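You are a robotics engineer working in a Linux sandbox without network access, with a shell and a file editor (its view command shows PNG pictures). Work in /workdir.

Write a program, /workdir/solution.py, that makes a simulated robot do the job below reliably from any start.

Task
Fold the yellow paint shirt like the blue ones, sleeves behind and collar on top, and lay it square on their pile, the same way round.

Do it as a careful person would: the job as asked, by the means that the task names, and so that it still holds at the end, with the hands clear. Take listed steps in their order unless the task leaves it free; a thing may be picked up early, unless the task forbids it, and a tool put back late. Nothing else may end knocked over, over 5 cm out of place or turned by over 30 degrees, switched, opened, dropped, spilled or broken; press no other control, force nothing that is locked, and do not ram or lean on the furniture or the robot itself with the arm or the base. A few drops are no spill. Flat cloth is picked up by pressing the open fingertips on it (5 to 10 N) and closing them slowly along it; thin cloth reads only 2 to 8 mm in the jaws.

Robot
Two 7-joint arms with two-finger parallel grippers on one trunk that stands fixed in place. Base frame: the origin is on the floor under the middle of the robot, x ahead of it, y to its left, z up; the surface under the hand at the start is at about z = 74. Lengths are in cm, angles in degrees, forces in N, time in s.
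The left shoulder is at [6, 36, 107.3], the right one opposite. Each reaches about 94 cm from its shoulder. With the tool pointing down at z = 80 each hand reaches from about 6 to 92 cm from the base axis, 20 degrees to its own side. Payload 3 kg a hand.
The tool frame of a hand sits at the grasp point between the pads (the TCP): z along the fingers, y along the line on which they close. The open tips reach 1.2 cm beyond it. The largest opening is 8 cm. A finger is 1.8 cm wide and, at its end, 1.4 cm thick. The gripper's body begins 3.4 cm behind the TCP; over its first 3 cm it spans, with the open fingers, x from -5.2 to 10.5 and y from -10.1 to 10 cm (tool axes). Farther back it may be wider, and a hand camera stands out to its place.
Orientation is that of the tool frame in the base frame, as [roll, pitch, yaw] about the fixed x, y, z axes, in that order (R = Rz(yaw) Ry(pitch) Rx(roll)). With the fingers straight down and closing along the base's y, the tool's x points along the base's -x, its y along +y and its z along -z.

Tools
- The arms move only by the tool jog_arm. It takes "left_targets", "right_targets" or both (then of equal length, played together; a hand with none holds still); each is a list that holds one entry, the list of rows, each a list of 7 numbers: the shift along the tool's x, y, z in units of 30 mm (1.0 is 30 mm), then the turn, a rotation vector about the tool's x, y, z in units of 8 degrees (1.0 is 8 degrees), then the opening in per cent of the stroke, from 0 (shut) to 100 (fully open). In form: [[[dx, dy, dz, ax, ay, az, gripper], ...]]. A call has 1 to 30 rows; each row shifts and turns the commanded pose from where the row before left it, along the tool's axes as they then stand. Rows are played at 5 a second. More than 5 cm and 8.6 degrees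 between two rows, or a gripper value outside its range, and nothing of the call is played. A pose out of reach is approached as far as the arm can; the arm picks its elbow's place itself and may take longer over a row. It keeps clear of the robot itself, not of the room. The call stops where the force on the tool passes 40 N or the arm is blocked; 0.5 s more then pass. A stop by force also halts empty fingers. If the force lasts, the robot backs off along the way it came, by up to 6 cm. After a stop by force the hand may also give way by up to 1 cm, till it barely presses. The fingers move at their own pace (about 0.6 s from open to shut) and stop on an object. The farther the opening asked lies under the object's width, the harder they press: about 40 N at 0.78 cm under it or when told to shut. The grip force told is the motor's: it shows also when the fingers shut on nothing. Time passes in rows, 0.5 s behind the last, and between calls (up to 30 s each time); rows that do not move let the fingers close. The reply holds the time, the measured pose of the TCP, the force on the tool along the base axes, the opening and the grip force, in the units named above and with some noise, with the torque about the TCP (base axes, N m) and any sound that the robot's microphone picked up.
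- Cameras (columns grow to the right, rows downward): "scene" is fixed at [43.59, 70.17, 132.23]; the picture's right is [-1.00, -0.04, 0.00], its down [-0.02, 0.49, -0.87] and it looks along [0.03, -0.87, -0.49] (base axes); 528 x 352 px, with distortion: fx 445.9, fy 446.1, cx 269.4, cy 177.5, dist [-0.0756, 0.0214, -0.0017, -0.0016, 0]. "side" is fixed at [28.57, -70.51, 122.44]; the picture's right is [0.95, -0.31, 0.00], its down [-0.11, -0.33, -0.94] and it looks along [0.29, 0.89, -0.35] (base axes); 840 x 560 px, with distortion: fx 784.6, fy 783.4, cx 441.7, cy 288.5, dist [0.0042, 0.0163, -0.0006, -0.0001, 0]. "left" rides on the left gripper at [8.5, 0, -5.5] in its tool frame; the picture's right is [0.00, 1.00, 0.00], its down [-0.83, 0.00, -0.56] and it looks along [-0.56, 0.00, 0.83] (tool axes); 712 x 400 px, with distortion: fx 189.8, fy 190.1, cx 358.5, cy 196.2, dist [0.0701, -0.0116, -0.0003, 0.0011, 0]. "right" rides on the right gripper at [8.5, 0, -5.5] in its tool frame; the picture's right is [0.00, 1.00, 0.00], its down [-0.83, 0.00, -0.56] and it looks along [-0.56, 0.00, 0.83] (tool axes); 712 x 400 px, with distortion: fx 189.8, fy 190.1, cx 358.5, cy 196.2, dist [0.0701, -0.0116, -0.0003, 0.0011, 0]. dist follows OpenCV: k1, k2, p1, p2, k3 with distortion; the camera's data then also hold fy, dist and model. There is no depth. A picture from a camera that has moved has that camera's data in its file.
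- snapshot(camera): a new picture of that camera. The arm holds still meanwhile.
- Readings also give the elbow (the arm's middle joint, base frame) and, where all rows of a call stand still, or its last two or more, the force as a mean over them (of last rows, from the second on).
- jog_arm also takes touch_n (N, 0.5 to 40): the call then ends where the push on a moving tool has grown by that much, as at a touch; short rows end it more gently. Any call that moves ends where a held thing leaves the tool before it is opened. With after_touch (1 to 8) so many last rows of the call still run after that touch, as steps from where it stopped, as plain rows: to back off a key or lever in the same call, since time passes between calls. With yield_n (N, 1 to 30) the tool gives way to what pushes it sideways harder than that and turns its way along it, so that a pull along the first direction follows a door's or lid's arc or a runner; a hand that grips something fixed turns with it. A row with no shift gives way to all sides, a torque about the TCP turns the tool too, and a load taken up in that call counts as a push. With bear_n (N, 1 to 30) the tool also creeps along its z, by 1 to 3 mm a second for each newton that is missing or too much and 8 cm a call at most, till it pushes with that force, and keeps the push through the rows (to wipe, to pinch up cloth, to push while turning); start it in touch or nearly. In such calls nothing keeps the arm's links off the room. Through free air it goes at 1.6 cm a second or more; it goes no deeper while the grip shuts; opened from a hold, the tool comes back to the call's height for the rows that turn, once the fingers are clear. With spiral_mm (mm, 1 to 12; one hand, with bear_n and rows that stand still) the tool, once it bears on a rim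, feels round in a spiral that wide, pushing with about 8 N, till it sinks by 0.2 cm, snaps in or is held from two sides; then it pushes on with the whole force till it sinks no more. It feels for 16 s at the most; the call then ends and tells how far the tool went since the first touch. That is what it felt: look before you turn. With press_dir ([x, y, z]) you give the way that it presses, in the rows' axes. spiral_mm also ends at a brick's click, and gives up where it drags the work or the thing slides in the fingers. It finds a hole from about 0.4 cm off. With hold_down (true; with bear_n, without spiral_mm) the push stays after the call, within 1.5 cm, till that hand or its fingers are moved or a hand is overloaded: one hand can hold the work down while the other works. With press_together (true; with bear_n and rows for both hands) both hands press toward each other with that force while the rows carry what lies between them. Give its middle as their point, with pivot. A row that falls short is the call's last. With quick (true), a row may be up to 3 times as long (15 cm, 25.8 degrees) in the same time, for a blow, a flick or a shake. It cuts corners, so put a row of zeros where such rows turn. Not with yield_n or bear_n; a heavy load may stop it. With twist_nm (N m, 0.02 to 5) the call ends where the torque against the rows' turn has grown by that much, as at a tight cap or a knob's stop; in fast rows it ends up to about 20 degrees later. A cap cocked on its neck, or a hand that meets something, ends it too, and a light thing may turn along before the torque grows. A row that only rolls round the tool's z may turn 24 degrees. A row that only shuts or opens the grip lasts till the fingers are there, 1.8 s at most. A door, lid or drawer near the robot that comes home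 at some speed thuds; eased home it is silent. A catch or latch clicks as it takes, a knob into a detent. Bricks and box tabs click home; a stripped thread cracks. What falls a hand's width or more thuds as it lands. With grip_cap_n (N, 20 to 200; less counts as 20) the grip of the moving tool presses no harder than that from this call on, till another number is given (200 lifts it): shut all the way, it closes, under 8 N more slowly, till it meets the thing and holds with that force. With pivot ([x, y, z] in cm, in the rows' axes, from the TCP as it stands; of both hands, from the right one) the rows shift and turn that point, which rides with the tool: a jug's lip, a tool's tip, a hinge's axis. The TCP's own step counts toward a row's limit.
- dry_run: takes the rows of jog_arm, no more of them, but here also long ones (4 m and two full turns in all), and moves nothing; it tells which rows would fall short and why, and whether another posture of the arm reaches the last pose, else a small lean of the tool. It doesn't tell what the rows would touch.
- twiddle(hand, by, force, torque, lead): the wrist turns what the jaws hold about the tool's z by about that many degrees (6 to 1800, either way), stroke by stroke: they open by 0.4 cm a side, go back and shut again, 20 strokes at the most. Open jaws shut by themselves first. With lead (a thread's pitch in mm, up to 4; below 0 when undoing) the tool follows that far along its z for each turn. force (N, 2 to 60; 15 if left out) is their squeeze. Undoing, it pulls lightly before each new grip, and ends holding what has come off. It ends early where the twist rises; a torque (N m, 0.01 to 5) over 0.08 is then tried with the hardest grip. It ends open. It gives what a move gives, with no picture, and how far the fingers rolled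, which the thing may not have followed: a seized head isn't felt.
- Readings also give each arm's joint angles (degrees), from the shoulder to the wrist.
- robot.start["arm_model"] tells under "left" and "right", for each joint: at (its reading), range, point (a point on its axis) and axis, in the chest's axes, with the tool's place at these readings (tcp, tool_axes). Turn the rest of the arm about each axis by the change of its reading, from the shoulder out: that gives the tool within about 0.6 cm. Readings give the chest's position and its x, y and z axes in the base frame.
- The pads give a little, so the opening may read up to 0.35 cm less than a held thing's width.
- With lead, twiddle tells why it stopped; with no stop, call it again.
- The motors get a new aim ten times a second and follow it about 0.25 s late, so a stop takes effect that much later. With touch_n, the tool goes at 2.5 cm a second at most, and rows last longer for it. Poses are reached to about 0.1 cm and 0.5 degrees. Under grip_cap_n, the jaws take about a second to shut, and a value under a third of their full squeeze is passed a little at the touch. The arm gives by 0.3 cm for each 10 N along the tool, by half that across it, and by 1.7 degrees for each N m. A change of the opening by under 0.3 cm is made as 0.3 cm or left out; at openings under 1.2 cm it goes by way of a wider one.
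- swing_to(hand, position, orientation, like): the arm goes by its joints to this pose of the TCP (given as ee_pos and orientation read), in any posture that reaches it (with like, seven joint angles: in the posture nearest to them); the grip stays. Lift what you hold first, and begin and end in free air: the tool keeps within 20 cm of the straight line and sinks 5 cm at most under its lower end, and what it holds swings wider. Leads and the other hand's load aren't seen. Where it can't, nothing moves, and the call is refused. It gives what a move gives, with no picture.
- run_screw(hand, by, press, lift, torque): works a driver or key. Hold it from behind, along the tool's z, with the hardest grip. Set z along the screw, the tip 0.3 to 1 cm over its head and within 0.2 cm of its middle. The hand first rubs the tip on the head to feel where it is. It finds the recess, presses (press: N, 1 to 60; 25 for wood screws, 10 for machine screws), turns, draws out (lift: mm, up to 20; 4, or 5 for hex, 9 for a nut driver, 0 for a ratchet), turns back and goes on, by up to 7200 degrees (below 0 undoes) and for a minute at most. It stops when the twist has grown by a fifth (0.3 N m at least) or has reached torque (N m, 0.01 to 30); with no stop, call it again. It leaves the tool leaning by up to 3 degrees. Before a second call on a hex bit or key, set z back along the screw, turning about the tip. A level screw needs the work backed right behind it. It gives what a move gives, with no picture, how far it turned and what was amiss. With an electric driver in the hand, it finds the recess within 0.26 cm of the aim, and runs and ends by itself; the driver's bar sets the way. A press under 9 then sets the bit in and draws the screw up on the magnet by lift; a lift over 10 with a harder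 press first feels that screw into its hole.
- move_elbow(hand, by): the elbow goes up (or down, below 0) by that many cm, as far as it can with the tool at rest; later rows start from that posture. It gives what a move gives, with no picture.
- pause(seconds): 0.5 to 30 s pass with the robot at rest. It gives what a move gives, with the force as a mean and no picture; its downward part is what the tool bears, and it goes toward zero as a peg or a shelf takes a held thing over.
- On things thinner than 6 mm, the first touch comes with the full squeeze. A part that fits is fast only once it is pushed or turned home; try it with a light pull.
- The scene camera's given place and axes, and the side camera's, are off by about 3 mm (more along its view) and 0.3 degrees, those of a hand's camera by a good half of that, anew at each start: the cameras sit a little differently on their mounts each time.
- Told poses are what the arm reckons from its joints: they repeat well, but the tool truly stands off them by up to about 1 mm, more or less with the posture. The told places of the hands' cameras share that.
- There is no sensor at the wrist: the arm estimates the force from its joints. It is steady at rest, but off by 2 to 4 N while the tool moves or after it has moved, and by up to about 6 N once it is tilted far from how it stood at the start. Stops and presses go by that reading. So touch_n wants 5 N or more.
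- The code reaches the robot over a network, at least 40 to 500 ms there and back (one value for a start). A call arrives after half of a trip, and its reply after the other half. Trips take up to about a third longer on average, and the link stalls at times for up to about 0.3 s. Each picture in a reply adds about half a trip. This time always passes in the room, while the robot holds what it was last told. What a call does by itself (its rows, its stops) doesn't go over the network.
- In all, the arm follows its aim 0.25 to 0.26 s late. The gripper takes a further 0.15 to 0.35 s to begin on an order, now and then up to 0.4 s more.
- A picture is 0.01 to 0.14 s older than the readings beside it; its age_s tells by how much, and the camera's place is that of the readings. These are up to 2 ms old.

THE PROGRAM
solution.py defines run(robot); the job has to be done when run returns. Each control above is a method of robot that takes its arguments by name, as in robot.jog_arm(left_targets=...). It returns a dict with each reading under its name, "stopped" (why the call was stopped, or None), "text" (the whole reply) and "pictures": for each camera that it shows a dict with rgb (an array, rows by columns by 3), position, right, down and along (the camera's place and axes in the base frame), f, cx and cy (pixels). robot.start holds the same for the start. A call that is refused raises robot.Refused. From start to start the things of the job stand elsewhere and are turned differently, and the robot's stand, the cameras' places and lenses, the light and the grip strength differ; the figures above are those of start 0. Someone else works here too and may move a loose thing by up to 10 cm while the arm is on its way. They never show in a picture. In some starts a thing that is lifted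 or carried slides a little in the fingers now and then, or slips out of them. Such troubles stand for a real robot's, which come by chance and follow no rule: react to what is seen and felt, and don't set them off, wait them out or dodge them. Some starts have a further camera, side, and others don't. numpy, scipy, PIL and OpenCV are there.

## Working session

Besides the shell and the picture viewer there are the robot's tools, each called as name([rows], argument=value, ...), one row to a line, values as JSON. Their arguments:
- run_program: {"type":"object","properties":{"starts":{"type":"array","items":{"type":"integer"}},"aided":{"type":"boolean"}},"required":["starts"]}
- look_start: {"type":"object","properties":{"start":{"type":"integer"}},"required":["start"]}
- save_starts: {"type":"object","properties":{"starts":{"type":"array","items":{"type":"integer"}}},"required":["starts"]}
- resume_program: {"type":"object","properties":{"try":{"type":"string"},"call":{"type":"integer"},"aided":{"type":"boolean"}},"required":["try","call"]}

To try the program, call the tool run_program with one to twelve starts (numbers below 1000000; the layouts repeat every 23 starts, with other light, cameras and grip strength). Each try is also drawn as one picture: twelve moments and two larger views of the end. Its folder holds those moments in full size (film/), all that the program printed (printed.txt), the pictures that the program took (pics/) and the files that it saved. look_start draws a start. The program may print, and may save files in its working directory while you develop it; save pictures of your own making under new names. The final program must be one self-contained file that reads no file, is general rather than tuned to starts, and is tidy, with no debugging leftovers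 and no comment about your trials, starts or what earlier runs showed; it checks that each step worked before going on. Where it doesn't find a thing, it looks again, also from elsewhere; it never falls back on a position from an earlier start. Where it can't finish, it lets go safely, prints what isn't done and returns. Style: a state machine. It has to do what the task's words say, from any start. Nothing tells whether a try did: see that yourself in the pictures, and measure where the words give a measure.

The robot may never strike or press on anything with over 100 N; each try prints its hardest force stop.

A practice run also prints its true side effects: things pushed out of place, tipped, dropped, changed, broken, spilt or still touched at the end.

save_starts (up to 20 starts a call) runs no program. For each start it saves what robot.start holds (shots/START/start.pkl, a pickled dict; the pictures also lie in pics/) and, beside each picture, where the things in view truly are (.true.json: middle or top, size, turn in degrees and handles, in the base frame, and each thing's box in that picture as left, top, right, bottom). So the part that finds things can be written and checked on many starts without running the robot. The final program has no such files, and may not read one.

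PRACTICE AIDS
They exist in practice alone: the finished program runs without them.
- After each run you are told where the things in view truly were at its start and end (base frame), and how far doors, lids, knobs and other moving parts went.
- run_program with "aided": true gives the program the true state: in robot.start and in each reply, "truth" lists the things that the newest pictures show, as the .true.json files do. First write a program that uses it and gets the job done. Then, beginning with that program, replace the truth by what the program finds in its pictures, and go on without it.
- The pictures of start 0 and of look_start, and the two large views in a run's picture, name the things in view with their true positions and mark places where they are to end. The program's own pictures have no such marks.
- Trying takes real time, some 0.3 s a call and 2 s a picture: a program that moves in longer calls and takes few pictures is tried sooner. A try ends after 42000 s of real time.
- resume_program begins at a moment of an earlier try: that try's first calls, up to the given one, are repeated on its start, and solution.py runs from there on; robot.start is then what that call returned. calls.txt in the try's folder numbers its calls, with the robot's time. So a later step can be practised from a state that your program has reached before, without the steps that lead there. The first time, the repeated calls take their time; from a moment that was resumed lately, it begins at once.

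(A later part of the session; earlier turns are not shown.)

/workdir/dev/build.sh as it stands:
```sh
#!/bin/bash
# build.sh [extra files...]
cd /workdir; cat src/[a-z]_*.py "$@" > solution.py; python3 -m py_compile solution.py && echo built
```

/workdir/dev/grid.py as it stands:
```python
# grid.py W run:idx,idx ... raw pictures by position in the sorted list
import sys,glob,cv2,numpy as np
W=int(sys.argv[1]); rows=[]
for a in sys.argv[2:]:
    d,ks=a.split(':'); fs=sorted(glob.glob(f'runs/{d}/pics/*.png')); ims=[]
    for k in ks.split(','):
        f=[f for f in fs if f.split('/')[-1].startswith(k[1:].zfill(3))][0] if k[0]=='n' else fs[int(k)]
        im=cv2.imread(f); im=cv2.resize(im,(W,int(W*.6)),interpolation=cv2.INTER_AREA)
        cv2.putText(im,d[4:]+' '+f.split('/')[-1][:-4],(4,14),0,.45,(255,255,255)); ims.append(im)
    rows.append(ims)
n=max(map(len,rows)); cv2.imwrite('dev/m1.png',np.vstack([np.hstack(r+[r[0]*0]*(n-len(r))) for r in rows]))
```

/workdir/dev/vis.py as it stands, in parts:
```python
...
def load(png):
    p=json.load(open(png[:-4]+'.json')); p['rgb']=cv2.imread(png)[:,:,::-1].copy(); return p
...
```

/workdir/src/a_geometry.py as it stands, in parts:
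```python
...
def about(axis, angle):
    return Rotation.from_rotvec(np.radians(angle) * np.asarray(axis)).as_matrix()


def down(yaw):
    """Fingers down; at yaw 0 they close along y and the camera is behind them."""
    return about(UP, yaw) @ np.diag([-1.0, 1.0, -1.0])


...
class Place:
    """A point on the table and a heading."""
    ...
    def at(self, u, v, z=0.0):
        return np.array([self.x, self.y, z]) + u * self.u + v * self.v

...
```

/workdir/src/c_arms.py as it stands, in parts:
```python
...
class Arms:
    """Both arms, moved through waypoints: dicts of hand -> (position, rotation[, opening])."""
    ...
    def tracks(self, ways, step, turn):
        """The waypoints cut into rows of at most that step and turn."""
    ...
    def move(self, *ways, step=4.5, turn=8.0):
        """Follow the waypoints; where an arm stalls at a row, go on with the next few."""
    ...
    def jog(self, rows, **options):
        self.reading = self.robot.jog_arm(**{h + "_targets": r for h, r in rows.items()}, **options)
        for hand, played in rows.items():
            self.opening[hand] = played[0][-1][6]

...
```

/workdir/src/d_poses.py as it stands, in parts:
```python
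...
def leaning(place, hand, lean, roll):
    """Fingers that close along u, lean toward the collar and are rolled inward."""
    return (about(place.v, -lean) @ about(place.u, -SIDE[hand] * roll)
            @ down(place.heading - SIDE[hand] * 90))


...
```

View /workdir/dev/m1.png

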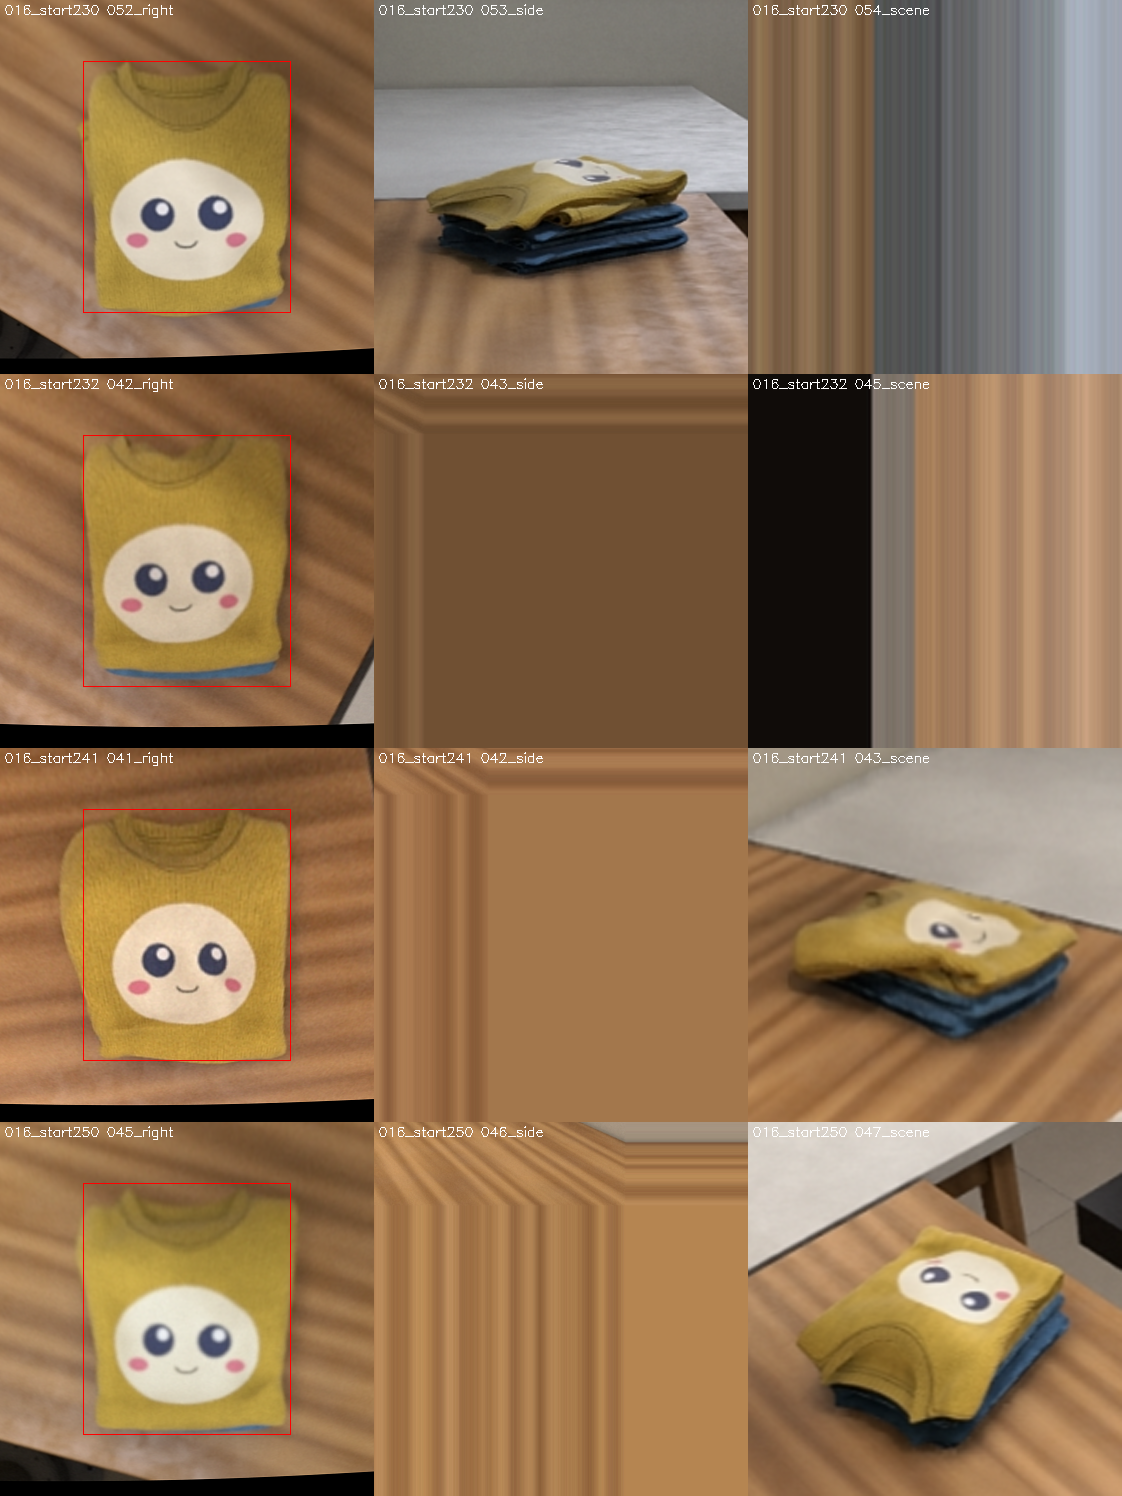

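```bash
cd /workdir && for s in 245 234 244 239 246 242; do echo == $s; grep -E "find_packet|bear_n|Setback" runs/016_start$s/log.txt | cut -c1-170; ls runs/016_start$s/pics/*.png | xargs -n1 basename | tr '\n' ' '; echo; done; ls runs/016_start242 runs/016_start242/film
```

```text
== 245
  [5] 8.5 bear_n=7.5  | l [70.3, 9.1, 75.4] Fz9.5 g4.0 | r [32.7, 8.4, 75.5] Fz7.4 g4.0
  [6] 11.4 bear_n=7.5  | l [70.3, 9.1, 75.5] Fz7.7 g0.35 | r [32.8, 8.5, 75.5] Fz7.3 g0.39
   > find_packet 44.5 by 17.7 cm at (51.3, 14.4) at 4.5 degrees fill 0.98 print 98 [ 7.6 -0.1]
  [21] 39.3 bear_n=7.5  | l [50.0, 32.0, 104.1] Fz-0.4 g7.2 | r [49.9, 15.5, 75.7] Fz4.7 g7.89
  [22] 42.7 bear_n=7.5  | l [50.0, 32.0, 104.1] Fz-0.3 g7.2 | r [50.0, 15.6, 75.7] Fz6.4 g0.71
   > find_packet 24.2 by 17.1 cm at (62.5, -49.4) at 9.2 degrees fill 0.85 print 95 [-2.8  1.4]
000_left.png 000_right.png 000_scene.png 000_side.png 003_left.png 004_right.png 018_left.png 019_right.png 024_left.png 025_right.png 033_right.png 040_right.png 041_side.png 042_scene.png 
== 234
  [11] 15.1 bear_n=7.5  | l [73.3, 12.9, 75.4] Fz5.9 g4.03 | r [36.1, 19.1, 75.5] Fz8.8 g4.0
  [12] 23.1 bear_n=7.5  | l [73.3, 12.8, 75.4] Fz7.7 g0.37 | r [36.0, 19.2, 75.5] Fz6.7 g0.33
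   > find_packet 43.0 by 17.5 cm at (52.2, 14.7) at 3.5 degrees fill 1.00 print 104 [ 6.8 -0.2]
  [27] 52.0 bear_n=7.5  | l [50.0, 32.0, 104.0] Fz1.0 g7.36 | r [51.8, 16.0, 75.8] Fz5.4 g7.99
  [28] 57.0 bear_n=7.5  | l [50.0, 32.0, 104.0] Fz1.2 g7.36 | r [51.9, 16.1, 75.8] Fz7.4 g0.59
   > find_packet 22.2 by 19.0 cm at (53.4, -42.8) at 32.6 degrees fill 0.81 print 81 [-3.9  1.6]
000_left.png 000_right.png 000_scene.png 000_side.png 002_left.png 003_right.png 006_left.png 007_right.png 010_left.png 011_right.png 025_left.png 026_right.png 031_left.png 032_right.png 041_right.png 043_right.png 045_right.png 047_right.png 054_right.png 055_side.png 056_scene.png 
== 244
  [5] 9.3 bear_n=7.5  | l [69.1, 10.6, 75.5] Fz8.2 g4.02 | r [31.5, 11.1, 75.5] Fz6.3 g4.02
  [6] 17.1 bear_n=7.5  | l [69.1, 10.6, 75.5] Fz7.4 g0.35 | r [31.6, 11.2, 75.5] Fz8.1 g0.39
   > find_packet 43.2 by 17.7 cm at (52.0, 14.8) at 3.0 degrees fill 1.00 print 103 [6.9 0.5]
  [21] 47.5 bear_n=7.5  | l [50.1, 32.0, 104.0] Fz0.0 g7.22 | r [51.4, 13.6, 75.8] Fz4.2 g7.8
  [22] 51.0 bear_n=7.5  | l [50.1, 32.0, 104.0] Fz0.0 g7.22 | r [51.5, 13.6, 75.8] Fz7.8 g0.7
   > find_packet 21.1 by 17.2 cm at (54.8, -47.7) at -23.1 degrees fill 0.98 print 112 [-2.3  0.5]
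000_left.png 000_right.png 000_scene.png 000_side.png 003_left.png 004_right.png 018_left.png 019_right.png 024_left.png 025_right.png 033_right.png 040_right.png 041_side.png 042_scene.png 
== 239
  [8] 14.0 bear_n=7.5  | l [74.4, 14.4, 75.6] Fz6.4 g3.98 | r [39.1, 27.0, 75.5] Fz7.9 g4.0
  [9] 23.0 bear_n=7.5  | l [74.5, 14.3, 75.5] Fz6.6 g0.4 | r [39.1, 27.1, 75.5] Fz8.7 g0.33
   > find_packet 43.1 by 17.6 cm at (52.0, 14.8) at 3.0 degrees fill 0.99 print 103 [6.8 0.9]
  [24] 55.7 bear_n=7.5  | l [50.1, 32.1, 104.0] Fz-0.2 g7.11 | r [51.6, 13.5, 75.7] Fz7.1 g7.83
  [25] 59.7 bear_n=7.5  | l [50.1, 32.1, 104.0] Fz-0.2 g7.11 | r [51.6, 13.5, 75.8] Fz7.1 g0.77
   > find_packet 21.5 by 16.8 cm at (47.4, -40.2) at -16.1 degrees fill 0.90 print 104 [-3.2  0.7]
000_left.png 000_right.png 000_scene.png 000_side.png 002_left.png 003_right.png 006_left.png 007_right.png 021_left.png 022_right.png 027_left.png 028_right.png 037_right.png 044_right.png 045_side.png 046_scene.png 
== 246
  [5] 9.8 bear_n=7.5  | l [67.2, 9.6, 75.4] Fz8.1 g4.0 | r [29.6, 8.7, 75.6] Fz2.7 g4.0
  [6] 15.7 bear_n=7.5  | l [67.2, 9.6, 75.4] Fz7.9 g0.35 | r [29.7, 8.8, 75.5] Fz7.5 g0.32
   > find_packet 43.5 by 17.5 cm at (51.7, 13.8) at 2.0 degrees fill 0.97 print 94 [6.8 0.9]
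  [21] 48.8 bear_n=7.5  | l [50.0, 32.0, 104.0] Fz-1.1 g7.19 | r [51.0, 13.8, 76.1] Fz3.1 g8.0
  [22] 61.4 bear_n=7.5  | l [50.0, 32.0, 104.0] Fz-1.1 g7.19 | r [51.0, 13.8, 75.8] Fz7.7 g0.64
   > find_packet 21.4 by 17.2 cm at (54.2, -41.1) at 27.9 degrees fill 0.99 print 119 [-2.3  0.8]
000_left.png 000_right.png 000_scene.png 000_side.png 003_left.png 004_right.png 018_left.png 019_right.png 024_left.png 025_right.png 034_right.png 041_right.png 042_side.png 043_scene.png 
== 242
  [8] 10.8 bear_n=7.5  | l [71.1, 9.7, 75.4] Fz7.0 g3.99 | r [33.6, 13.3, 75.5] Fz2.1 g3.99
  [9] 18.4 bear_n=7.5  | l [71.1, 9.7, 75.4] Fz8.2 g0.36 | r [33.6, 13.3, 75.5] Fz7.6 g0.86
   > find_packet 43.2 by 17.1 cm at (52.0, 13.8) at 2.5 degrees fill 0.99 print 102 [7.1 0.8]
  [24] 48.6 bear_n=7.5  | l [50.1, 31.8, 104.0] Fz0.3 g7.1 | r [51.4, 13.8, 76.0] Fz2.3 g8.0
  [25] 52.1 bear_n=7.5  | l [50.1, 31.8, 104.0] Fz0.3 g7.1 | r [51.4, 13.8, 75.8] Fz7.6 g0.71
   > find_packet 22.3 by 16.3 cm at (45.7, -36.5) at -5.0 degrees fill 0.94 print 88 [-3.9  1. ]
000_left.png 000_right.png 000_scene.png 000_side.png 002_left.png 003_right.png 006_left.png 007_right.png 021_left.png 022_right.png 027_left.png 028_right.png 036_right.png 043_right.png 044_side.png 045_scene.png 
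runs/016_start242:
calls.txt
film
film.png
log.txt
pics
printed.txt
solution.py

runs/016_start242/film:
00_0s.png
01_8s.png
02_18s.png
03_25s.png
04_31s.png
05_36s.png
06_49s.png
07_55s.png
08_64s.png
09_71s.png
10_71s.png
11_71s.png
```

```bash
cd /workdir && python3 - <<'E'
import cv2,glob,numpy as np
rows=[]
for s in (242,245,246):
    fs=sorted(glob.glob(f'runs/016_start{s}/film/*.png'))[6:10]
    ims=[cv2.imread(f) for f in fs]; print(ims[0].shape,fs)
    rows.append(np.hstack([cv2.resize(i,(500,333)) for i in ims]))
cv2.imwrite('dev/m1.png',np.vstack(rows))
E
```

```text
(400, 640, 3) ['runs/016_start242/film/06_49s.png', 'runs/016_start242/film/07_55s.png', 'runs/016_start242/film/08_64s.png', 'runs/016_start242/film/09_71s.png']
(400, 640, 3) ['runs/016_start245/film/06_43s.png', 'runs/016_start245/film/07_50s.png', 'runs/016_start245/film/08_55s.png', 'runs/016_start245/film/09_61s.png']
(400, 640, 3) ['runs/016_start246/film/06_47s.png', 'runs/016_start246/film/07_61s.png', 'runs/016_start246/film/08_69s.png', 'runs/016_start246/film/09_82s.png']
```

View /workdir/dev/m1.png

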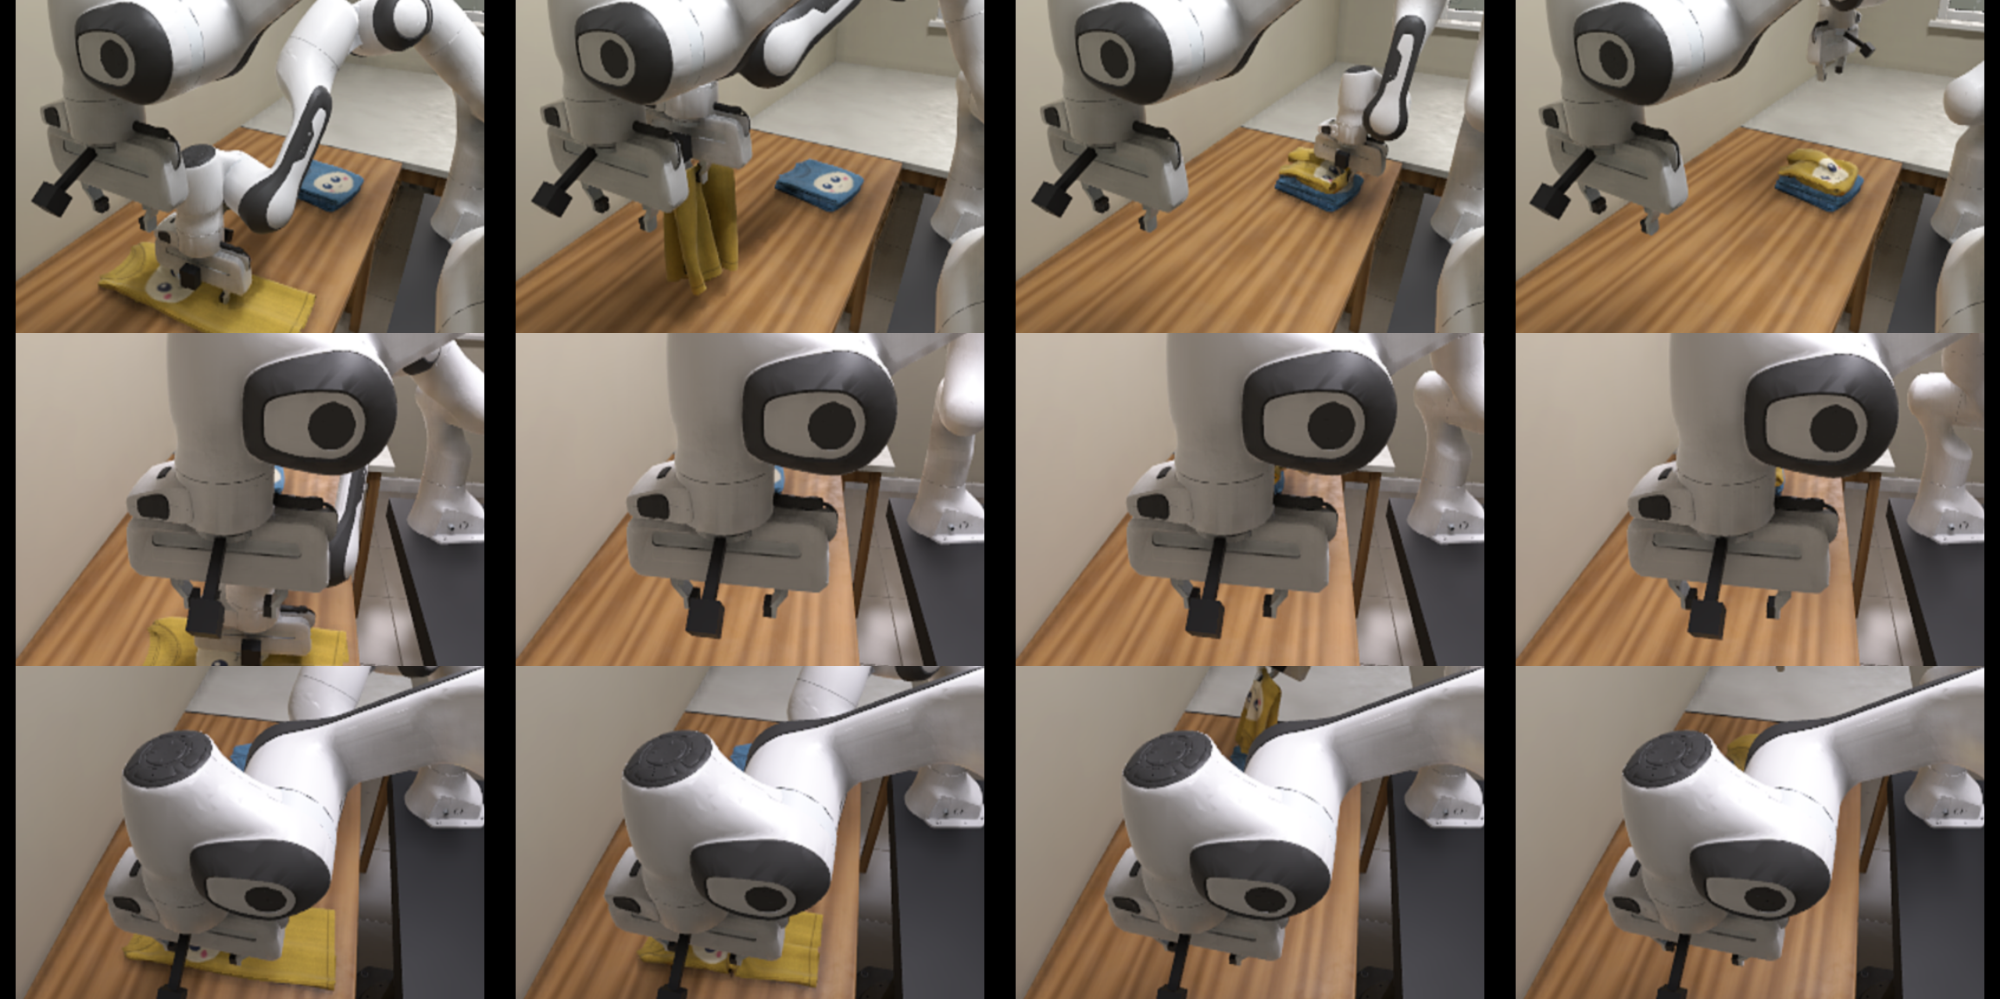

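```bash
cd /workdir && ls shots | head -30; ls shots/15/pics 2>/dev/null; python3 - <<'E'
import json,glob
f=sorted(glob.glob('shots/15/pics/*.true.json'))
for g in f[:2]:
    print(g); print(json.dumps(json.load(open(g)))[:2500])
E
cat runs/016_start245/printed.txt | cut -c1-400; head -5 runs/016_start245/calls.txt | cut -c1-200; cat dev/e8.py; cat dev/vis.py | head -40
```

```text
0
1
10
11
12
13
14
15
16
17
18
19
2
20
21
22
3
4
5
6
7
8
9
000_left.json
000_left.png
000_left.true.json
000_right.json
000_right.png
000_right.true.json
000_scene.json
000_scene.png
000_scene.true.json
000_side.json
000_side.png
000_side.true.json
shots/15/pics/000_left.true.json
{"time_s": 0.0, "things": [{"name": "yellow paint shirt", "centre": [54.2, 0.7, 74.2], "corners": [[30.8, 17.0, 74.2], [31.3, -16.3, 74.2], [66.1, -24.3, 74.3], [65.3, 26.1, 74.3]], "top_z": 74.9, "own_corners": [[30.8, 17.0, 74.2], [31.3, -16.3, 74.2], [66.1, -24.3, 74.3], [65.3, 26.1, 74.3]], "lies_open": 1.0, "neck": [74.5, 1.0, 74.2], "box": [86, -17, 396, 186]}, {"name": "folded blue paint shirt", "centre": [60.7, -50.6, 77.1], "size": [18.9, 22.9, 2.1], "yaw": -85.0, "tilt": 0, "foot_top_z": [76.1, 78.2], "box": [-22, 109, 30, 171]}, {"name": "folded blue paint shirt", "centre": [61.9, -49.9, 75.0], "size": [18.9, 22.9, 2.1], "yaw": -87.0, "tilt": 0, "foot_top_z": [73.8, 76.2], "box": [-22, 84, 50, 170]}]}
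shots/15/pics/000_right.true.json
{"time_s": 0.0, "things": [{"name": "yellow paint shirt", "centre": [54.2, 0.7, 74.2], "corners": [[30.8, 17.0, 74.2], [31.3, -16.3, 74.2], [66.1, -24.3, 74.3], [65.3, 26.1, 74.3]], "top_z": 74.9, "own_corners": [[30.8, 17.0, 74.2], [31.3, -16.3, 74.2], [66.1, -24.3, 74.3], [65.3, 26.1, 74.3]], "lies_open": 1.0, "neck": [74.5, 1.0, 74.2], "box": [341, -15, 743, 264]}, {"name": "folded blue paint shirt", "centre": [60.7, -50.6, 77.1], "size": [18.9, 22.9, 2.1], "yaw": -85.0, "tilt": 0, "foot_top_z": [76.1, 78.2], "box": [91, 155, 263, 261]}, {"name": "folded blue paint shirt", "centre": [61.9, -49.9, 75.0], "size": [18.9, 22.9, 2.1], "yaw": -87.0, "tilt": 0, "foot_top_z": [73.8, 76.2], "box": [122, 153, 269, 249]}]}
The folded shirt measures 24.2 by 17.1 cm at (62.5, -49.4) at 9.2 degrees; the pile is at (60.7, -50.4) at 4.7 degrees.
Not done: the yellow shirt is on the pile, but it is not smooth and square.
1 5.6 s jog_arm
2 5.7 s snapshot
3 5.7 s snapshot
4 7.1 s jog_arm
5 8.5 s jog_arm

import re
def dry(A,ways):
    rows={h+'_targets':A.rows(h,[(*w[h][:2],50) for w in ways],limited=False) for h in ways[0]}
    t=A.robot.dry_run(**rows)['text'].replace('\n',' / ')
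    t=re.sub(r'; (another|no clear)[^/]*','',t).replace(' hand would fall short','').replace('the arm would meet','meet').replace('every row is in reach','OK')
    return t[:260]
def run(robot):
    A=Arms(robot); f=open('log.txt','w')
    line=Place(49.5,12,0)
    A.move({"left":(np.array([58,25,98]),down(-90),50),"right":(np.array([42,-10,98]),down(0),50)},along_side(line,TABLE+12))
    for bx in (49.5,50.5,52):
      for y,tilt in ((33,0),(33,20),(35,25),(30,0)):
        b=Place(bx,y,3)
        print(bx,y,tilt,dry(A,[along_side(line,TABLE+26,-4),along_side(b,TABLE+37,-3,tilt),along_side(b,TABLE+37,0,tilt),along_side(b,TABLE+32,-8,tilt),along_side(b,TABLE+8,-y-4),along_side(b,TABLE+3.5,-y-10)]),file=f,flush=True)
    s=Place(51,15.5,3)
    A.move(across(s,TABLE+30,{'left':17,'right':-17}),across(s,TABLE+14,BOTH))
    for i,(*_,px,py,a) in enumerate(LAYOUTS):
        pl=Place(px,py,a); print(i,(px,py,a),file=f)
        for st in STYLES:
            ways=[across(s,TABLE+27,BOTH),across(Place(58,-5,a/2),TABLE+28,BOTH)]+[over_pile(pl,p,BOTH,st) for p in (LOOKING,*LAYING,*LEAVING)]
            print('   ',st,np.round([pl.local(ways[k]['right'][0])[0] for k in (4,8)],1),dry(A,ways),file=f,flush=True)
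import json,pickle,numpy as np,cv2
def project(p,P):
    d=np.asarray(P,float)-np.asarray(p['position'])
    z=d@np.asarray(p['along']); zz=np.maximum(z,1e-3)
    x=d@np.asarray(p['right'])/zz; y=d@np.asarray(p['down'])/zz
    k1,k2,p1,p2,k3=p.get('dist',[0]*5)
    r2=x*x+y*y; g=1+k1*r2+k2*r2**2+k3*r2**3
    u=p['f']*(x*g+2*p1*x*y+p2*(r2+2*x*x))+p['cx']
    v=p.get('fy',p['f'])*(y*g+p1*(r2+2*y*y)+2*p2*x*y)+p['cy']
    ok=(z>1)&(r2<4.5)
    return np.where(ok,u,-99),np.where(ok,v,-99)
def top(p,z=74.2,xr=(15,100),yr=(-70,70),s=8):
    # picture: up = +x, left = +y
    xs=xr[1]-np.arange(int((xr[1]-xr[0])*s))/s; ys=yr[1]-np.arange(int((yr[1]-yr[0])*s))/s
    X,Y=np.meshgrid(xs,ys,indexing='ij')
    u,v=project(p,np.dstack([X,Y,np.full_like(X,z)]))
    return cv2.remap(p['rgb'],u.astype('f4'),v.astype('f4'),cv2.INTER_CUBIC)
def load(png):
    p=json.load(open(png[:-4]+'.json')); p['rgb']=cv2.imread(png)[:,:,::-1].copy(); return p
def grid(im,xr=(15,100),yr=(-70,70),s=8,step=10):
    im=im.copy()
    for x in range(int(np.ceil(xr[0]/step))*step,int(xr[1])+1,step):
        r=int((xr[1]-x)*s); cv2.line(im,(0,r),(12,r),(255,255,255),1); cv2.putText(im,str(x),(12,r+4),0,.4,(255,255,255))
        for y in range(int(np.ceil(yr[0]/step))*step,int(yr[1])+1,step):
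            c=int((yr[1]-y)*s); cv2.drawMarker(im,(c,r),(255,255,255),cv2.MARKER_CROSS,5)
    for y in range(int(np.ceil(yr[0]/step))*step,int(yr[1])+1,step):
        c=int((yr[1]-y)*s); cv2.putText(im,str(y),(c-8,12),0,.4,(255,255,255))
    return im
def save(n,im): cv2.imwrite(n,im[:,:,::-1])
```

```bash
cd /workdir && cat > dev/e20.py <<'E'

def run(robot):
    A=Arms(robot)
    b=max([t for t in robot.start['truth'] if 'blue' in t['name']],key=lambda t:t['centre'][2])
    pile=Place(*b['centre'][:2],b['yaw']+90)
    R=about(pile.u,30)@down(pile.heading-90)
    print(np.round(R,2))
    A.move({'right':(pile.at(0,-14,95),down(pile.heading-90),100)},{'right':(pile.at(0,-14,85),R,100)})
    print(A.reading['text'])
    A.move({'right':(pile.at(0,-13,76),R,100)},step=2)
    print(A.reading['text'])
    tr=A.tracks([{'right':(pile.at(0,-3,76),R,100)}],1,8)
    A.jog({'right':A.rows('right',tr['right'])},touch_n=12)
    print(A.reading['text'])
    for c in ('side','scene','right'):
        with suppress(Exception): robot.snapshot(camera=c)
    A.move({'right':(pile.at(0,-14,90),R,100)})
E
dev/build.sh dev/e20.py
```

```text
built
```

run_program(starts=[15], aided=true)

```text
start 15: the program ran to its end; ended at 13 s after 7 calls; force stops 0; side effects: shirt pile was pushed out of place; picture: runs/017_start15/film.png
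truly, at the start (base frame, cm): yellow paint shirt middle [54.2, 0.7, 74.2], its own corners (two of the hem, then the upper outer ends) [[30.8, 17.0, 74.2], [31.3, -16.3, 74.2], [66.1, -24.3, 74.3], [65.3, 26.1, 74.3]], the middle of its top edge [74.5, 1.0, 74.2], 100% lying open; folded blue paint shirt middle [60.7, -50.6, 77.1], turned -85.0 degrees; folded blue paint shirt middle [61.9, -49.9, 75.0], turned -87.0 degrees
truly, at the end (base frame, cm): yellow paint shirt middle [54.2, 0.7, 74.2], its own corners (two of the hem, then the upper outer ends) [[30.8, 17.0, 74.2], [31.3, -16.3, 74.2], [66.1, -24.3, 74.3], [65.3, 26.1, 74.3]], the middle of its top edge [74.5, 1.0, 74.2], 100% lying open; folded blue paint shirt middle [59.9, -45.1, 77.1], turned -84.0 degrees; folded blue paint shirt middle [60.9, -44.2, 75.0], turned -84.0 degrees
  0.5 ]
 [ 0.5  -0.   -0.87]]
t: 3.8
left_ee_pos: [61.42, 19.68, 107.09]
left_orientation: [-180.0, 0.0, -180.0]
left_ft_force: [0.0, -0.5, -0.5]
left_wrist_torque: [0.13, 0.1, 0.06]
left_finger_gap: 8.0
left_gripper_force: 0.0
left_joint angles: [11.4, 5.1, 5.2, 112.2, -0.5, 62.7, 16.8]
left_elbow: [16.6, 33.11, 137.98]
right_ee_pos: [61.9, -64.6, 84.96]
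right_orientation: [180.0, -30.1, 94.9]
right_ft_force: [-0.5, 1.7, -0.1]
right_wrist_torque: [-0.25, 0.18, 0.13]
right_finger_gap: 8.0
right_gripper_force: 0.0
right_joint angles: [-29.3, 40.7, -4.9, 91.3, 28.0, 70.6, 36.7]
right_elbow: [29.0, -49.8, 125.92]
right joints allow a turn about the tool's z of: [90.0, -290.0]
chest position: [0.03, -0.02, 107.31]
chest axes: [[1.0, -0.0001, -0.0001], [0.0001, 1.0, 0.0002], [0.0001, -0.0002, 1.0]]
t: 5.7
left_ee_pos: [61.42, 19.71, 107.09]
left_orientation: [-180.0, 0.0, -180.0]
left_ft_force: [0.2, -0.2, -0.5]
left_wrist_torque: [0.11, 0.0, 0.03]
left_finger_gap: 8.0
left_gripper_force: 0.1
left_joint angles: [11.4, 5.1, 5.2, 112.2, -0.5, 62.7, 16.8]
left_elbow: [16.6, 33.11, 137.98]
right_ee_pos: [61.85, -63.5, 75.91]
right_orientation: [179.9, -30.0, 95.0]
right_ft_force: [0.6, 0.8, -0.1]
right_wrist_torque: [-0.28, 0.09, 0.25]
right_finger_gap: 8.0
right_gripper_force: 0.1
right_joint angles: [-29.1, 49.5, -3.7, 90.4, 30.0, 62.9, 33.8]
right_elbow: [31.41, -50.7, 121.48]
right joints allow a turn about the tool's z of: [90.0, -280.0]
chest position: [0.03, -0.01, 107.31]
chest axes: [[1.0, 0.0, -0.0001], [0.0, 1.0, 0.0001], [0.0001, -0.0001, 1.0]]
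t: 10.1
left_ee_pos: [61.4, 19.71, 107.09]
left_orientation: [-180.0, 0.0, -180.0]
left_ft_force: [0.2, -0.6, -0.8]
left_wrist_torque: [0.1, -0.11, 0.15]
left_finger_gap: 8.0
left_gripper_force: 0.0
left_joint angles: [11.4, 5.1, 5.2, 112.2, -0.5, 62.7, 16.8]
left_elbow: [16.6, 33.11, 137.98]
right_ee_pos: [61.09, -55.49, 76.08]
right_orientation: [180.0, -30.1, 95.0]
right_ft_force: [-1.0, 0.5, 0.1]
right_wrist_torque: [-0.15, 0.17, 0.11]
right_finger_gap: 8.0
right_gripper_force: 0.0
right_joint angles: [-24.3, 42.9, -1.4, 103.2, 33.0, 55.2, 35.3]
right_elbow: [31.0, -47.51, 124.8]
right joints allow a turn about the tool's z of: [90.0, -290.0]
chest position: [0.02, -0.01, 107.31]
chest axes: [[1.0, 0.0, 0.0], [0.0, 1.0, 0.0001], [0.0, -0.0001, 1.0]]
stopped in row 9 (right hand): the force on the tool changed by as much as was asked; the commanded pose now lies on the row's line, as far along as the tool got
```

```bash
cd /workdir && cat > dev/e20.py <<'E'

def run(robot):
    A=Arms(robot); f=open('log.txt','w')
    def truth():
        r=robot.snapshot(camera='right')
        b=sorted([t for t in r['truth'] if 'blue' in t['name']],key=lambda t:-t['centre'][2])
        print([(t['centre'],t['yaw']+90,t['tilt']) for t in b],file=f,flush=True)
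        return Place(*b[0]['centre'][:2],b[0]['yaw']+90)
    b=max([t for t in robot.start['truth'] if 'blue' in t['name']],key=lambda t:t['centre'][2])
    pile=Place(*b['centre'][:2],b['yaw']+90)
    def push(pile,side,roll,z,d):
        R=leaning(pile,'right',0,roll)
        A.move({'right':(pile.at(0,side*14,92),R,100)})
        A.move({'right':(pile.at(0,side*13,z),R,100)},step=2.5)
        for k in np.arange(11,10.5-d-0.1,-2):
            A.move({'right':(pile.at(0,side*k,z),R,100)},step=0.7)
            r=A.reading; print(side,k,r['right_ee_pos'],r['right_ft_force'],r['right_wrist_torque'],r['stopped'],[l for l in r['text'].split('\n') if 'sound' in l or 'heard' in l],file=f,flush=True)
        robot.snapshot(camera='side' if 'side' in robot.start['pictures'] else 'scene')
        A.move({'right':(pile.at(0,side*(k+3),z+2),R,100)},{'right':(pile.at(0,side*(k+3),100),R,100)},{'right':(pile.at(0,0,106),leaning(pile,'right',0,0),100)})
        return truth()
    p2=push(pile,-1,15,75.9,12)
    p3=push(p2,1,-45,76.2,12)
E
dev/build.sh dev/e20.py
```

```text
built
```

run_program(starts=[14,15,38], aided=true)

```text
start 14: the program ran to its end; ended at 39 s after 24 calls; force stops 0; side effects: shirt pile was pushed out of place; picture: runs/018_start14/film.png
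truly, at the start (base frame, cm): yellow paint shirt middle [52.3, 2.6, 74.2], its own corners (two of the hem, then the upper outer ends) [[29.4, 19.7, 74.2], [28.9, -13.6, 74.2], [63.4, -22.8, 74.3], [64.2, 27.6, 74.3]], the middle of its top edge [72.6, 2.3, 74.2], 100% lying open; folded blue paint shirt middle [54.1, -46.3, 77.1], turned -107.0 degrees; folded blue paint shirt middle [55.1, -46.2, 75.0], turned -109.0 degrees
truly, at the end (base frame, cm): yellow paint shirt middle [52.3, 2.6, 74.2], its own corners (two of the hem, then the upper outer ends) [[29.4, 19.7, 74.2], [28.9, -13.6, 74.2], [63.4, -22.8, 74.3], [64.2, 27.6, 74.3]], the middle of its top edge [72.6, 2.3, 74.2], 100% lying open; folded blue paint shirt middle [48.4, -46.4, 77.1], turned -139.0 degrees; folded blue paint shirt middle [48.9, -46.7, 75.0], turned -139.0 degrees

start 15: the program ran to its end; ended at 36 s after 24 calls; force stops 0; side effects: shirt pile was pushed out of place; picture: runs/018_start15/film.png
truly, at the start (base frame, cm): yellow paint shirt middle [54.2, 0.7, 74.2], its own corners (two of the hem, then the upper outer ends) [[30.8, 17.0, 74.2], [31.3, -16.3, 74.2], [66.1, -24.3, 74.3], [65.3, 26.1, 74.3]], the middle of its top edge [74.5, 1.0, 74.2], 100% lying open; folded blue paint shirt middle [60.7, -50.6, 77.1], turned -85.0 degrees; folded blue paint shirt middle [61.9, -49.9, 75.0], turned -87.0 degrees
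truly, at the end (base frame, cm): yellow paint shirt middle [54.2, 0.7, 74.2], its own corners (two of the hem, then the upper outer ends) [[30.8, 17.0, 74.2], [31.3, -16.3, 74.2], [66.1, -24.3, 74.3], [65.3, 26.1, 74.3]], the middle of its top edge [74.5, 1.0, 74.2], 100% lying open; folded blue paint shirt middle [55.3, -52.6, 77.1], turned -116.0 degrees; folded blue paint shirt middle [56.1, -52.2, 75.0], turned -116.0 degrees

start 38: the program ran to its end; ended at 44 s after 24 calls; force stops 0; side effects: shirt pile was pushed out of place; picture: runs/018_start38/film.png
truly, at the start (base frame, cm): yellow paint shirt middle [54.2, 0.7, 74.2], its own corners (two of the hem, then the upper outer ends) [[30.8, 17.0, 74.2], [31.3, -16.3, 74.2], [66.1, -24.3, 74.3], [65.3, 26.1, 74.3]], the middle of its top edge [74.5, 1.0, 74.2], 100% lying open; folded blue paint shirt middle [60.7, -50.6, 77.1], turned -85.0 degrees; folded blue paint shirt middle [61.9, -49.9, 75.0], turned -87.0 degrees
truly, at the end (base frame, cm): yellow paint shirt middle [54.2, 0.7, 74.2], its own corners (two of the hem, then the upper outer ends) [[30.8, 17.0, 74.2], [31.3, -16.3, 74.2], [66.1, -24.3, 74.3], [65.3, 26.1, 74.3]], the middle of its top edge [74.5, 1.0, 74.2], 100% lying open; folded blue paint shirt middle [55.0, -52.8, 77.1], turned -119.0 degrees; folded blue paint shirt middle [55.7, -52.6, 75.0], turned -119.0 degrees
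```

```bash
cd /workdir && for s in 14 15 38; do cat runs/018_start$s/log.txt; done; python3 dev/grid.py 640 018_start14:-4,-2 018_start15:-4,-2 018_start38:-4,-2
```

```text
-1 11.0 [50.83, -56.89, 75.82] [-0.3, -0.7, -0.3] [0.16, -0.05, 0.04] None []
-1 9.0 [51.47, -54.92, 75.97] [-0.6, -1.8, -0.1] [0.22, -0.2, 0.04] None []
-1 7.0 [52.06, -52.94, 75.86] [-0.7, -2.2, -0.2] [0.31, -0.25, 0.15] None []
-1 5.0 [52.66, -51.04, 75.85] [-1.1, -0.6, 0.0] [0.19, -0.14, 0.17] None []
-1 3.0 [53.17, -49.2, 75.93] [-1.1, -1.9, -0.1] [0.32, -0.16, 0.23] None []
-1 1.0 [53.86, -47.25, 75.86] [-0.7, -1.8, 0.2] [0.19, -0.13, 0.14] None []
-1 -1.0 [54.37, -45.29, 75.97] [0.3, -1.0, -0.9] [0.2, -0.03, -0.01] None []
[([57.2, -35.7, 77.1], -15.0, 0), ([58.0, -36.0, 75.0], -16.0, 0)]
1 11.0 [59.96, -25.13, 76.22] [2.3, 0.7, 1.9] [0.2, -0.1, -0.22] None []
1 9.0 [59.59, -26.86, 76.35] [1.9, 3.4, 4.5] [0.03, -0.13, -0.19] None []
1 7.0 [59.05, -28.88, 76.3] [2.5, 5.5, 8.3] [0.11, 0.3, -0.38] None []
1 5.0 [58.53, -30.86, 76.3] [3.8, 5.9, 8.1] [-0.06, 0.38, -0.19] None []
1 3.0 [57.99, -32.7, 76.25] [3.3, 6.1, 10.9] [0.14, 0.42, -0.35] None []
1 1.0 [57.5, -34.71, 76.24] [2.8, 6.1, 12.3] [0.19, 0.5, -0.26] None []
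1 -1.0 [56.96, -36.63, 76.28] [5.1, 5.7, 15.3] [0.19, 0.56, -0.5] None []
[([48.4, -46.4, 77.1], -49.0, 0), ([48.9, -46.7, 75.0], -49.0, 0)]
-1 11.0 [61.64, -61.61, 75.91] [1.3, -0.2, -0.4] [-0.02, 0.22, 0.33] None []
-1 9.0 [61.52, -59.52, 75.95] [-0.5, 0.1, -1.6] [-0.12, -0.21, 0.12] None []
-1 7.0 [61.26, -57.62, 75.85] [0.4, 1.0, -0.2] [0.0, 0.15, 0.33] None []
-1 5.0 [61.09, -55.51, 75.89] [0.1, -0.1, -0.3] [-0.26, 0.08, 0.11] None []
-1 3.0 [61.06, -53.61, 75.93] [-1.5, -0.1, 1.2] [-0.01, 0.0, 0.11] None []
-1 1.0 [60.79, -51.65, 75.88] [-0.7, -0.9, -0.1] [-0.05, 0.17, 0.07] None []
-1 -1.0 [60.61, -49.53, 75.92] [-0.7, 0.3, -0.7] [-0.09, -0.12, 0.19] None []
[([59.5, -39.6, 77.1], 6.0, 0), ([60.6, -38.8, 75.0], 6.0, 0)]
1 11.0 [58.39, -28.61, 76.2] [-1.5, -0.6, -1.4] [-0.11, 0.03, -0.09] None []
1 9.0 [58.57, -30.64, 76.34] [-1.6, 0.9, 3.0] [0.05, 0.07, -0.1] None []
1 7.0 [58.75, -32.52, 76.32] [-1.8, 5.0, 4.5] [-0.44, 0.37, -0.38] None []
1 5.0 [59.01, -34.55, 76.31] [0.4, 4.1, 8.5] [-0.37, 0.76, -0.26] None []
1 3.0 [59.2, -36.55, 76.28] [-0.7, 5.3, 10.8] [-0.22, 0.85, -0.34] None []
1 1.0 [59.43, -38.53, 76.24] [-0.8, 7.0, 11.4] [-0.57, 0.92, -0.44] None []
1 -1.0 [59.62, -40.59, 76.22] [-2.2, 7.2, 13.4] [-0.47, 1.0, -0.43] None []
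[([55.3, -52.6, 77.1], -26.0, 0), ([56.1, -52.2, 75.0], -26.0, 0)]
-1 11.0 [61.72, -61.58, 75.86] [0.5, 0.1, 1.5] [-0.06, -0.11, 0.37] None []
-1 9.0 [61.41, -59.58, 75.93] [0.1, -1.0, 0.6] [0.11, -0.17, 0.23] None []
-1 7.0 [61.34, -57.6, 75.9] [0.1, -0.2, 0.2] [-0.05, -0.23, 0.31] None []
-1 5.0 [61.08, -55.57, 75.88] [0.5, -1.2, -1.0] [0.3, -0.09, 0.32] None []
-1 3.0 [60.98, -53.57, 75.93] [-0.7, 0.1, 1.8] [0.01, -0.37, 0.09] None []
-1 1.0 [60.75, -51.61, 75.92] [1.2, -1.1, -2.2] [0.14, 0.05, 0.28] None []
-1 -1.0 [60.64, -49.61, 75.93] [0.8, 1.2, 0.4] [-0.13, -0.14, 0.37] None []
[([59.5, -39.6, 77.1], 7.0, 0), ([60.6, -38.8, 75.0], 6.0, 0)]
1 11.0 [58.19, -28.77, 76.27] [0.1, 1.7, 1.8] [0.09, -0.09, 0.12] None []
1 9.0 [58.36, -30.56, 76.34] [1.5, 3.5, 6.7] [-0.11, 0.2, -0.05] None []
1 7.0 [58.66, -32.55, 76.29] [-0.5, 6.1, 8.6] [-0.12, 0.26, -0.11] None []
1 5.0 [58.89, -34.58, 76.28] [-0.4, 8.0, 12.7] [-0.2, 0.46, -0.22] None []
1 3.0 [59.14, -36.69, 76.27] [1.0, 6.5, 12.1] [-0.09, 0.43, -0.27] None []
1 1.0 [59.37, -38.6, 76.21] [-0.2, 7.9, 13.1] [-0.52, 0.51, -0.05] None []
1 -1.0 [59.65, -40.54, 76.3] [-2.2, 8.9, 16.1] [-0.02, 0.42, -0.04] None []
[([55.0, -52.8, 77.1], -29.0, 0), ([55.7, -52.6, 75.0], -29.0, 0)]
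```

View /workdir/dev/m1.png

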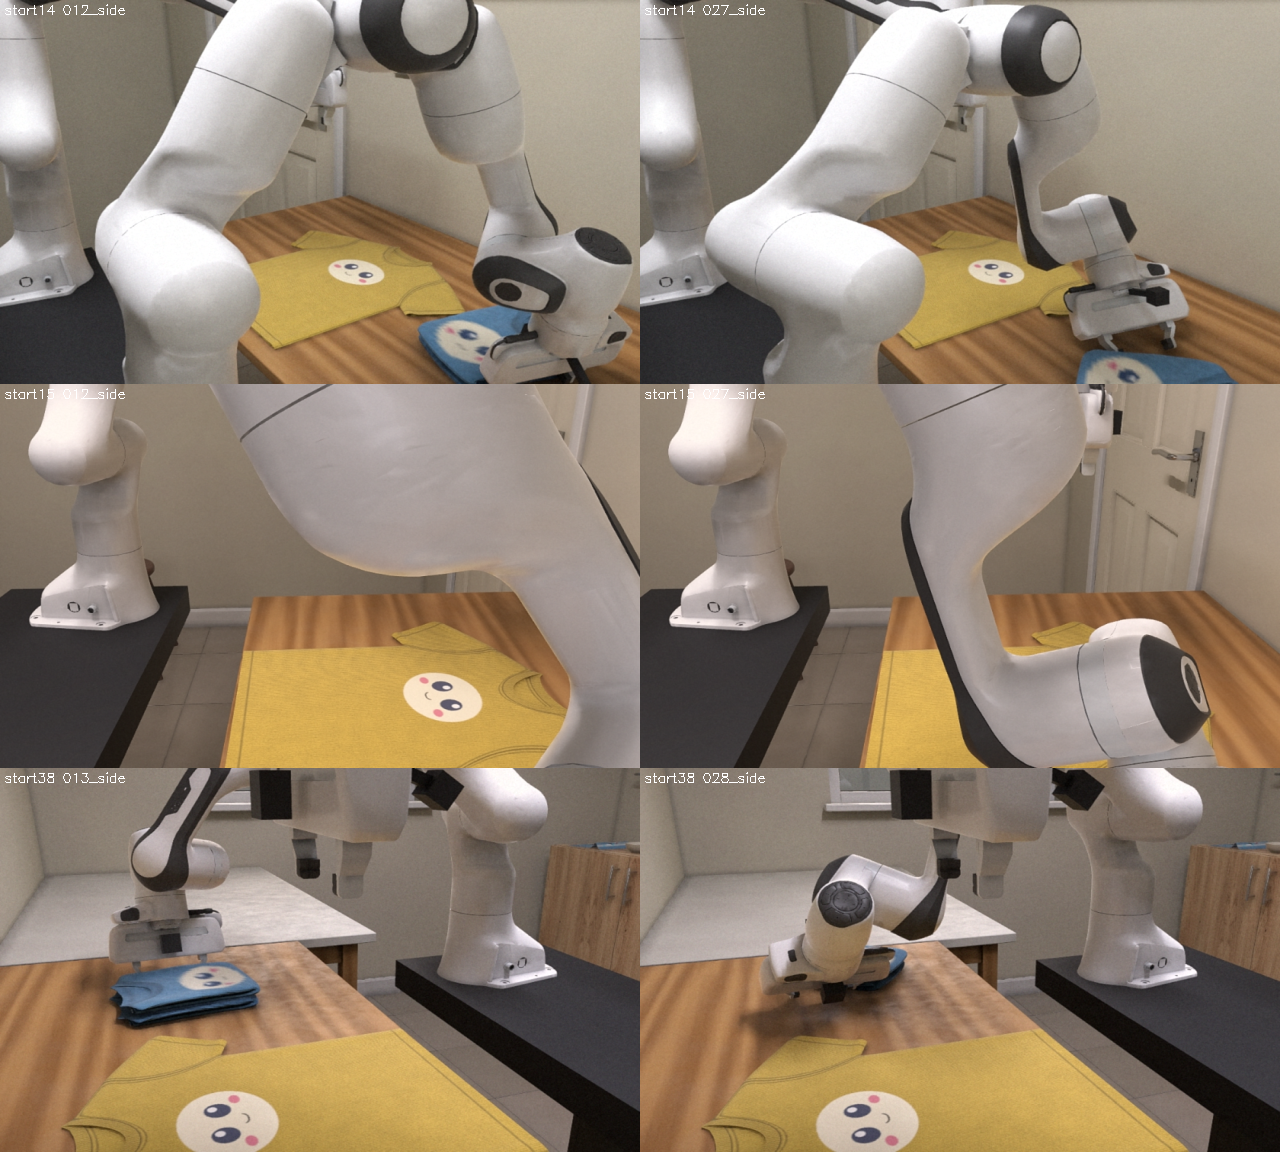

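```bash
cd /workdir && cat > dev/e20.py <<'E'

def run(robot):
    A=Arms(robot); f=open('log.txt','w')
    def truth():
        r=robot.snapshot(camera='right')
        b=sorted([t for t in r['truth'] if 'blue' in t['name']],key=lambda t:-t['centre'][2])
        print('    ',[(t['centre'],t['yaw']+90,t['tilt']) for t in b],file=f,flush=True)
        return Place(*b[0]['centre'][:2],b[0]['yaw']+90)
    b=max([t for t in robot.start['truth'] if 'blue' in t['name']],key=lambda t:t['centre'][2])
    pile=Place(*b['centre'][:2],b['yaw']+90)
    def push(pile,side,roll,z,d,log=True):
        R=leaning(pile,'right',0,roll)
        A.move({'right':(pile.at(0,side*14,92),R,100)})
        A.move({'right':(pile.at(0,side*13,z),R,100)},step=2.5)
        for k in np.arange(11,10.5-d-0.1,-3) if log else [10.5-d]:
            A.move({'right':(pile.at(0,side*k,z),R,100)},step=0.7)
            r=A.reading; print(side,roll,z,k,r['right_ee_pos'],r['right_orientation'],r['right_ft_force'],r['right_wrist_torque'],r['right_joint angles'],file=f,flush=True)
            if log: truth()
        A.move({'right':(pile.at(0,side*(k+3),z+2),R,100)},{'right':(pile.at(0,side*(k+3),100),R,100)},{'right':(pile.at(0,0,106),leaning(pile,'right',0,0),100)})
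        return truth()
    p=pile
    for roll,z in ((-45,76.2),(-45,75.75),(-30,75.8)) if pile.x>58 else ((-45,75.75),(-35,75.8),(-45,76.2)):
        p=push(p,-1,15,75.9,9,False)
        p=push(p,1,roll,z,9)
E
dev/build.sh dev/e20.py
```

```text
built
```

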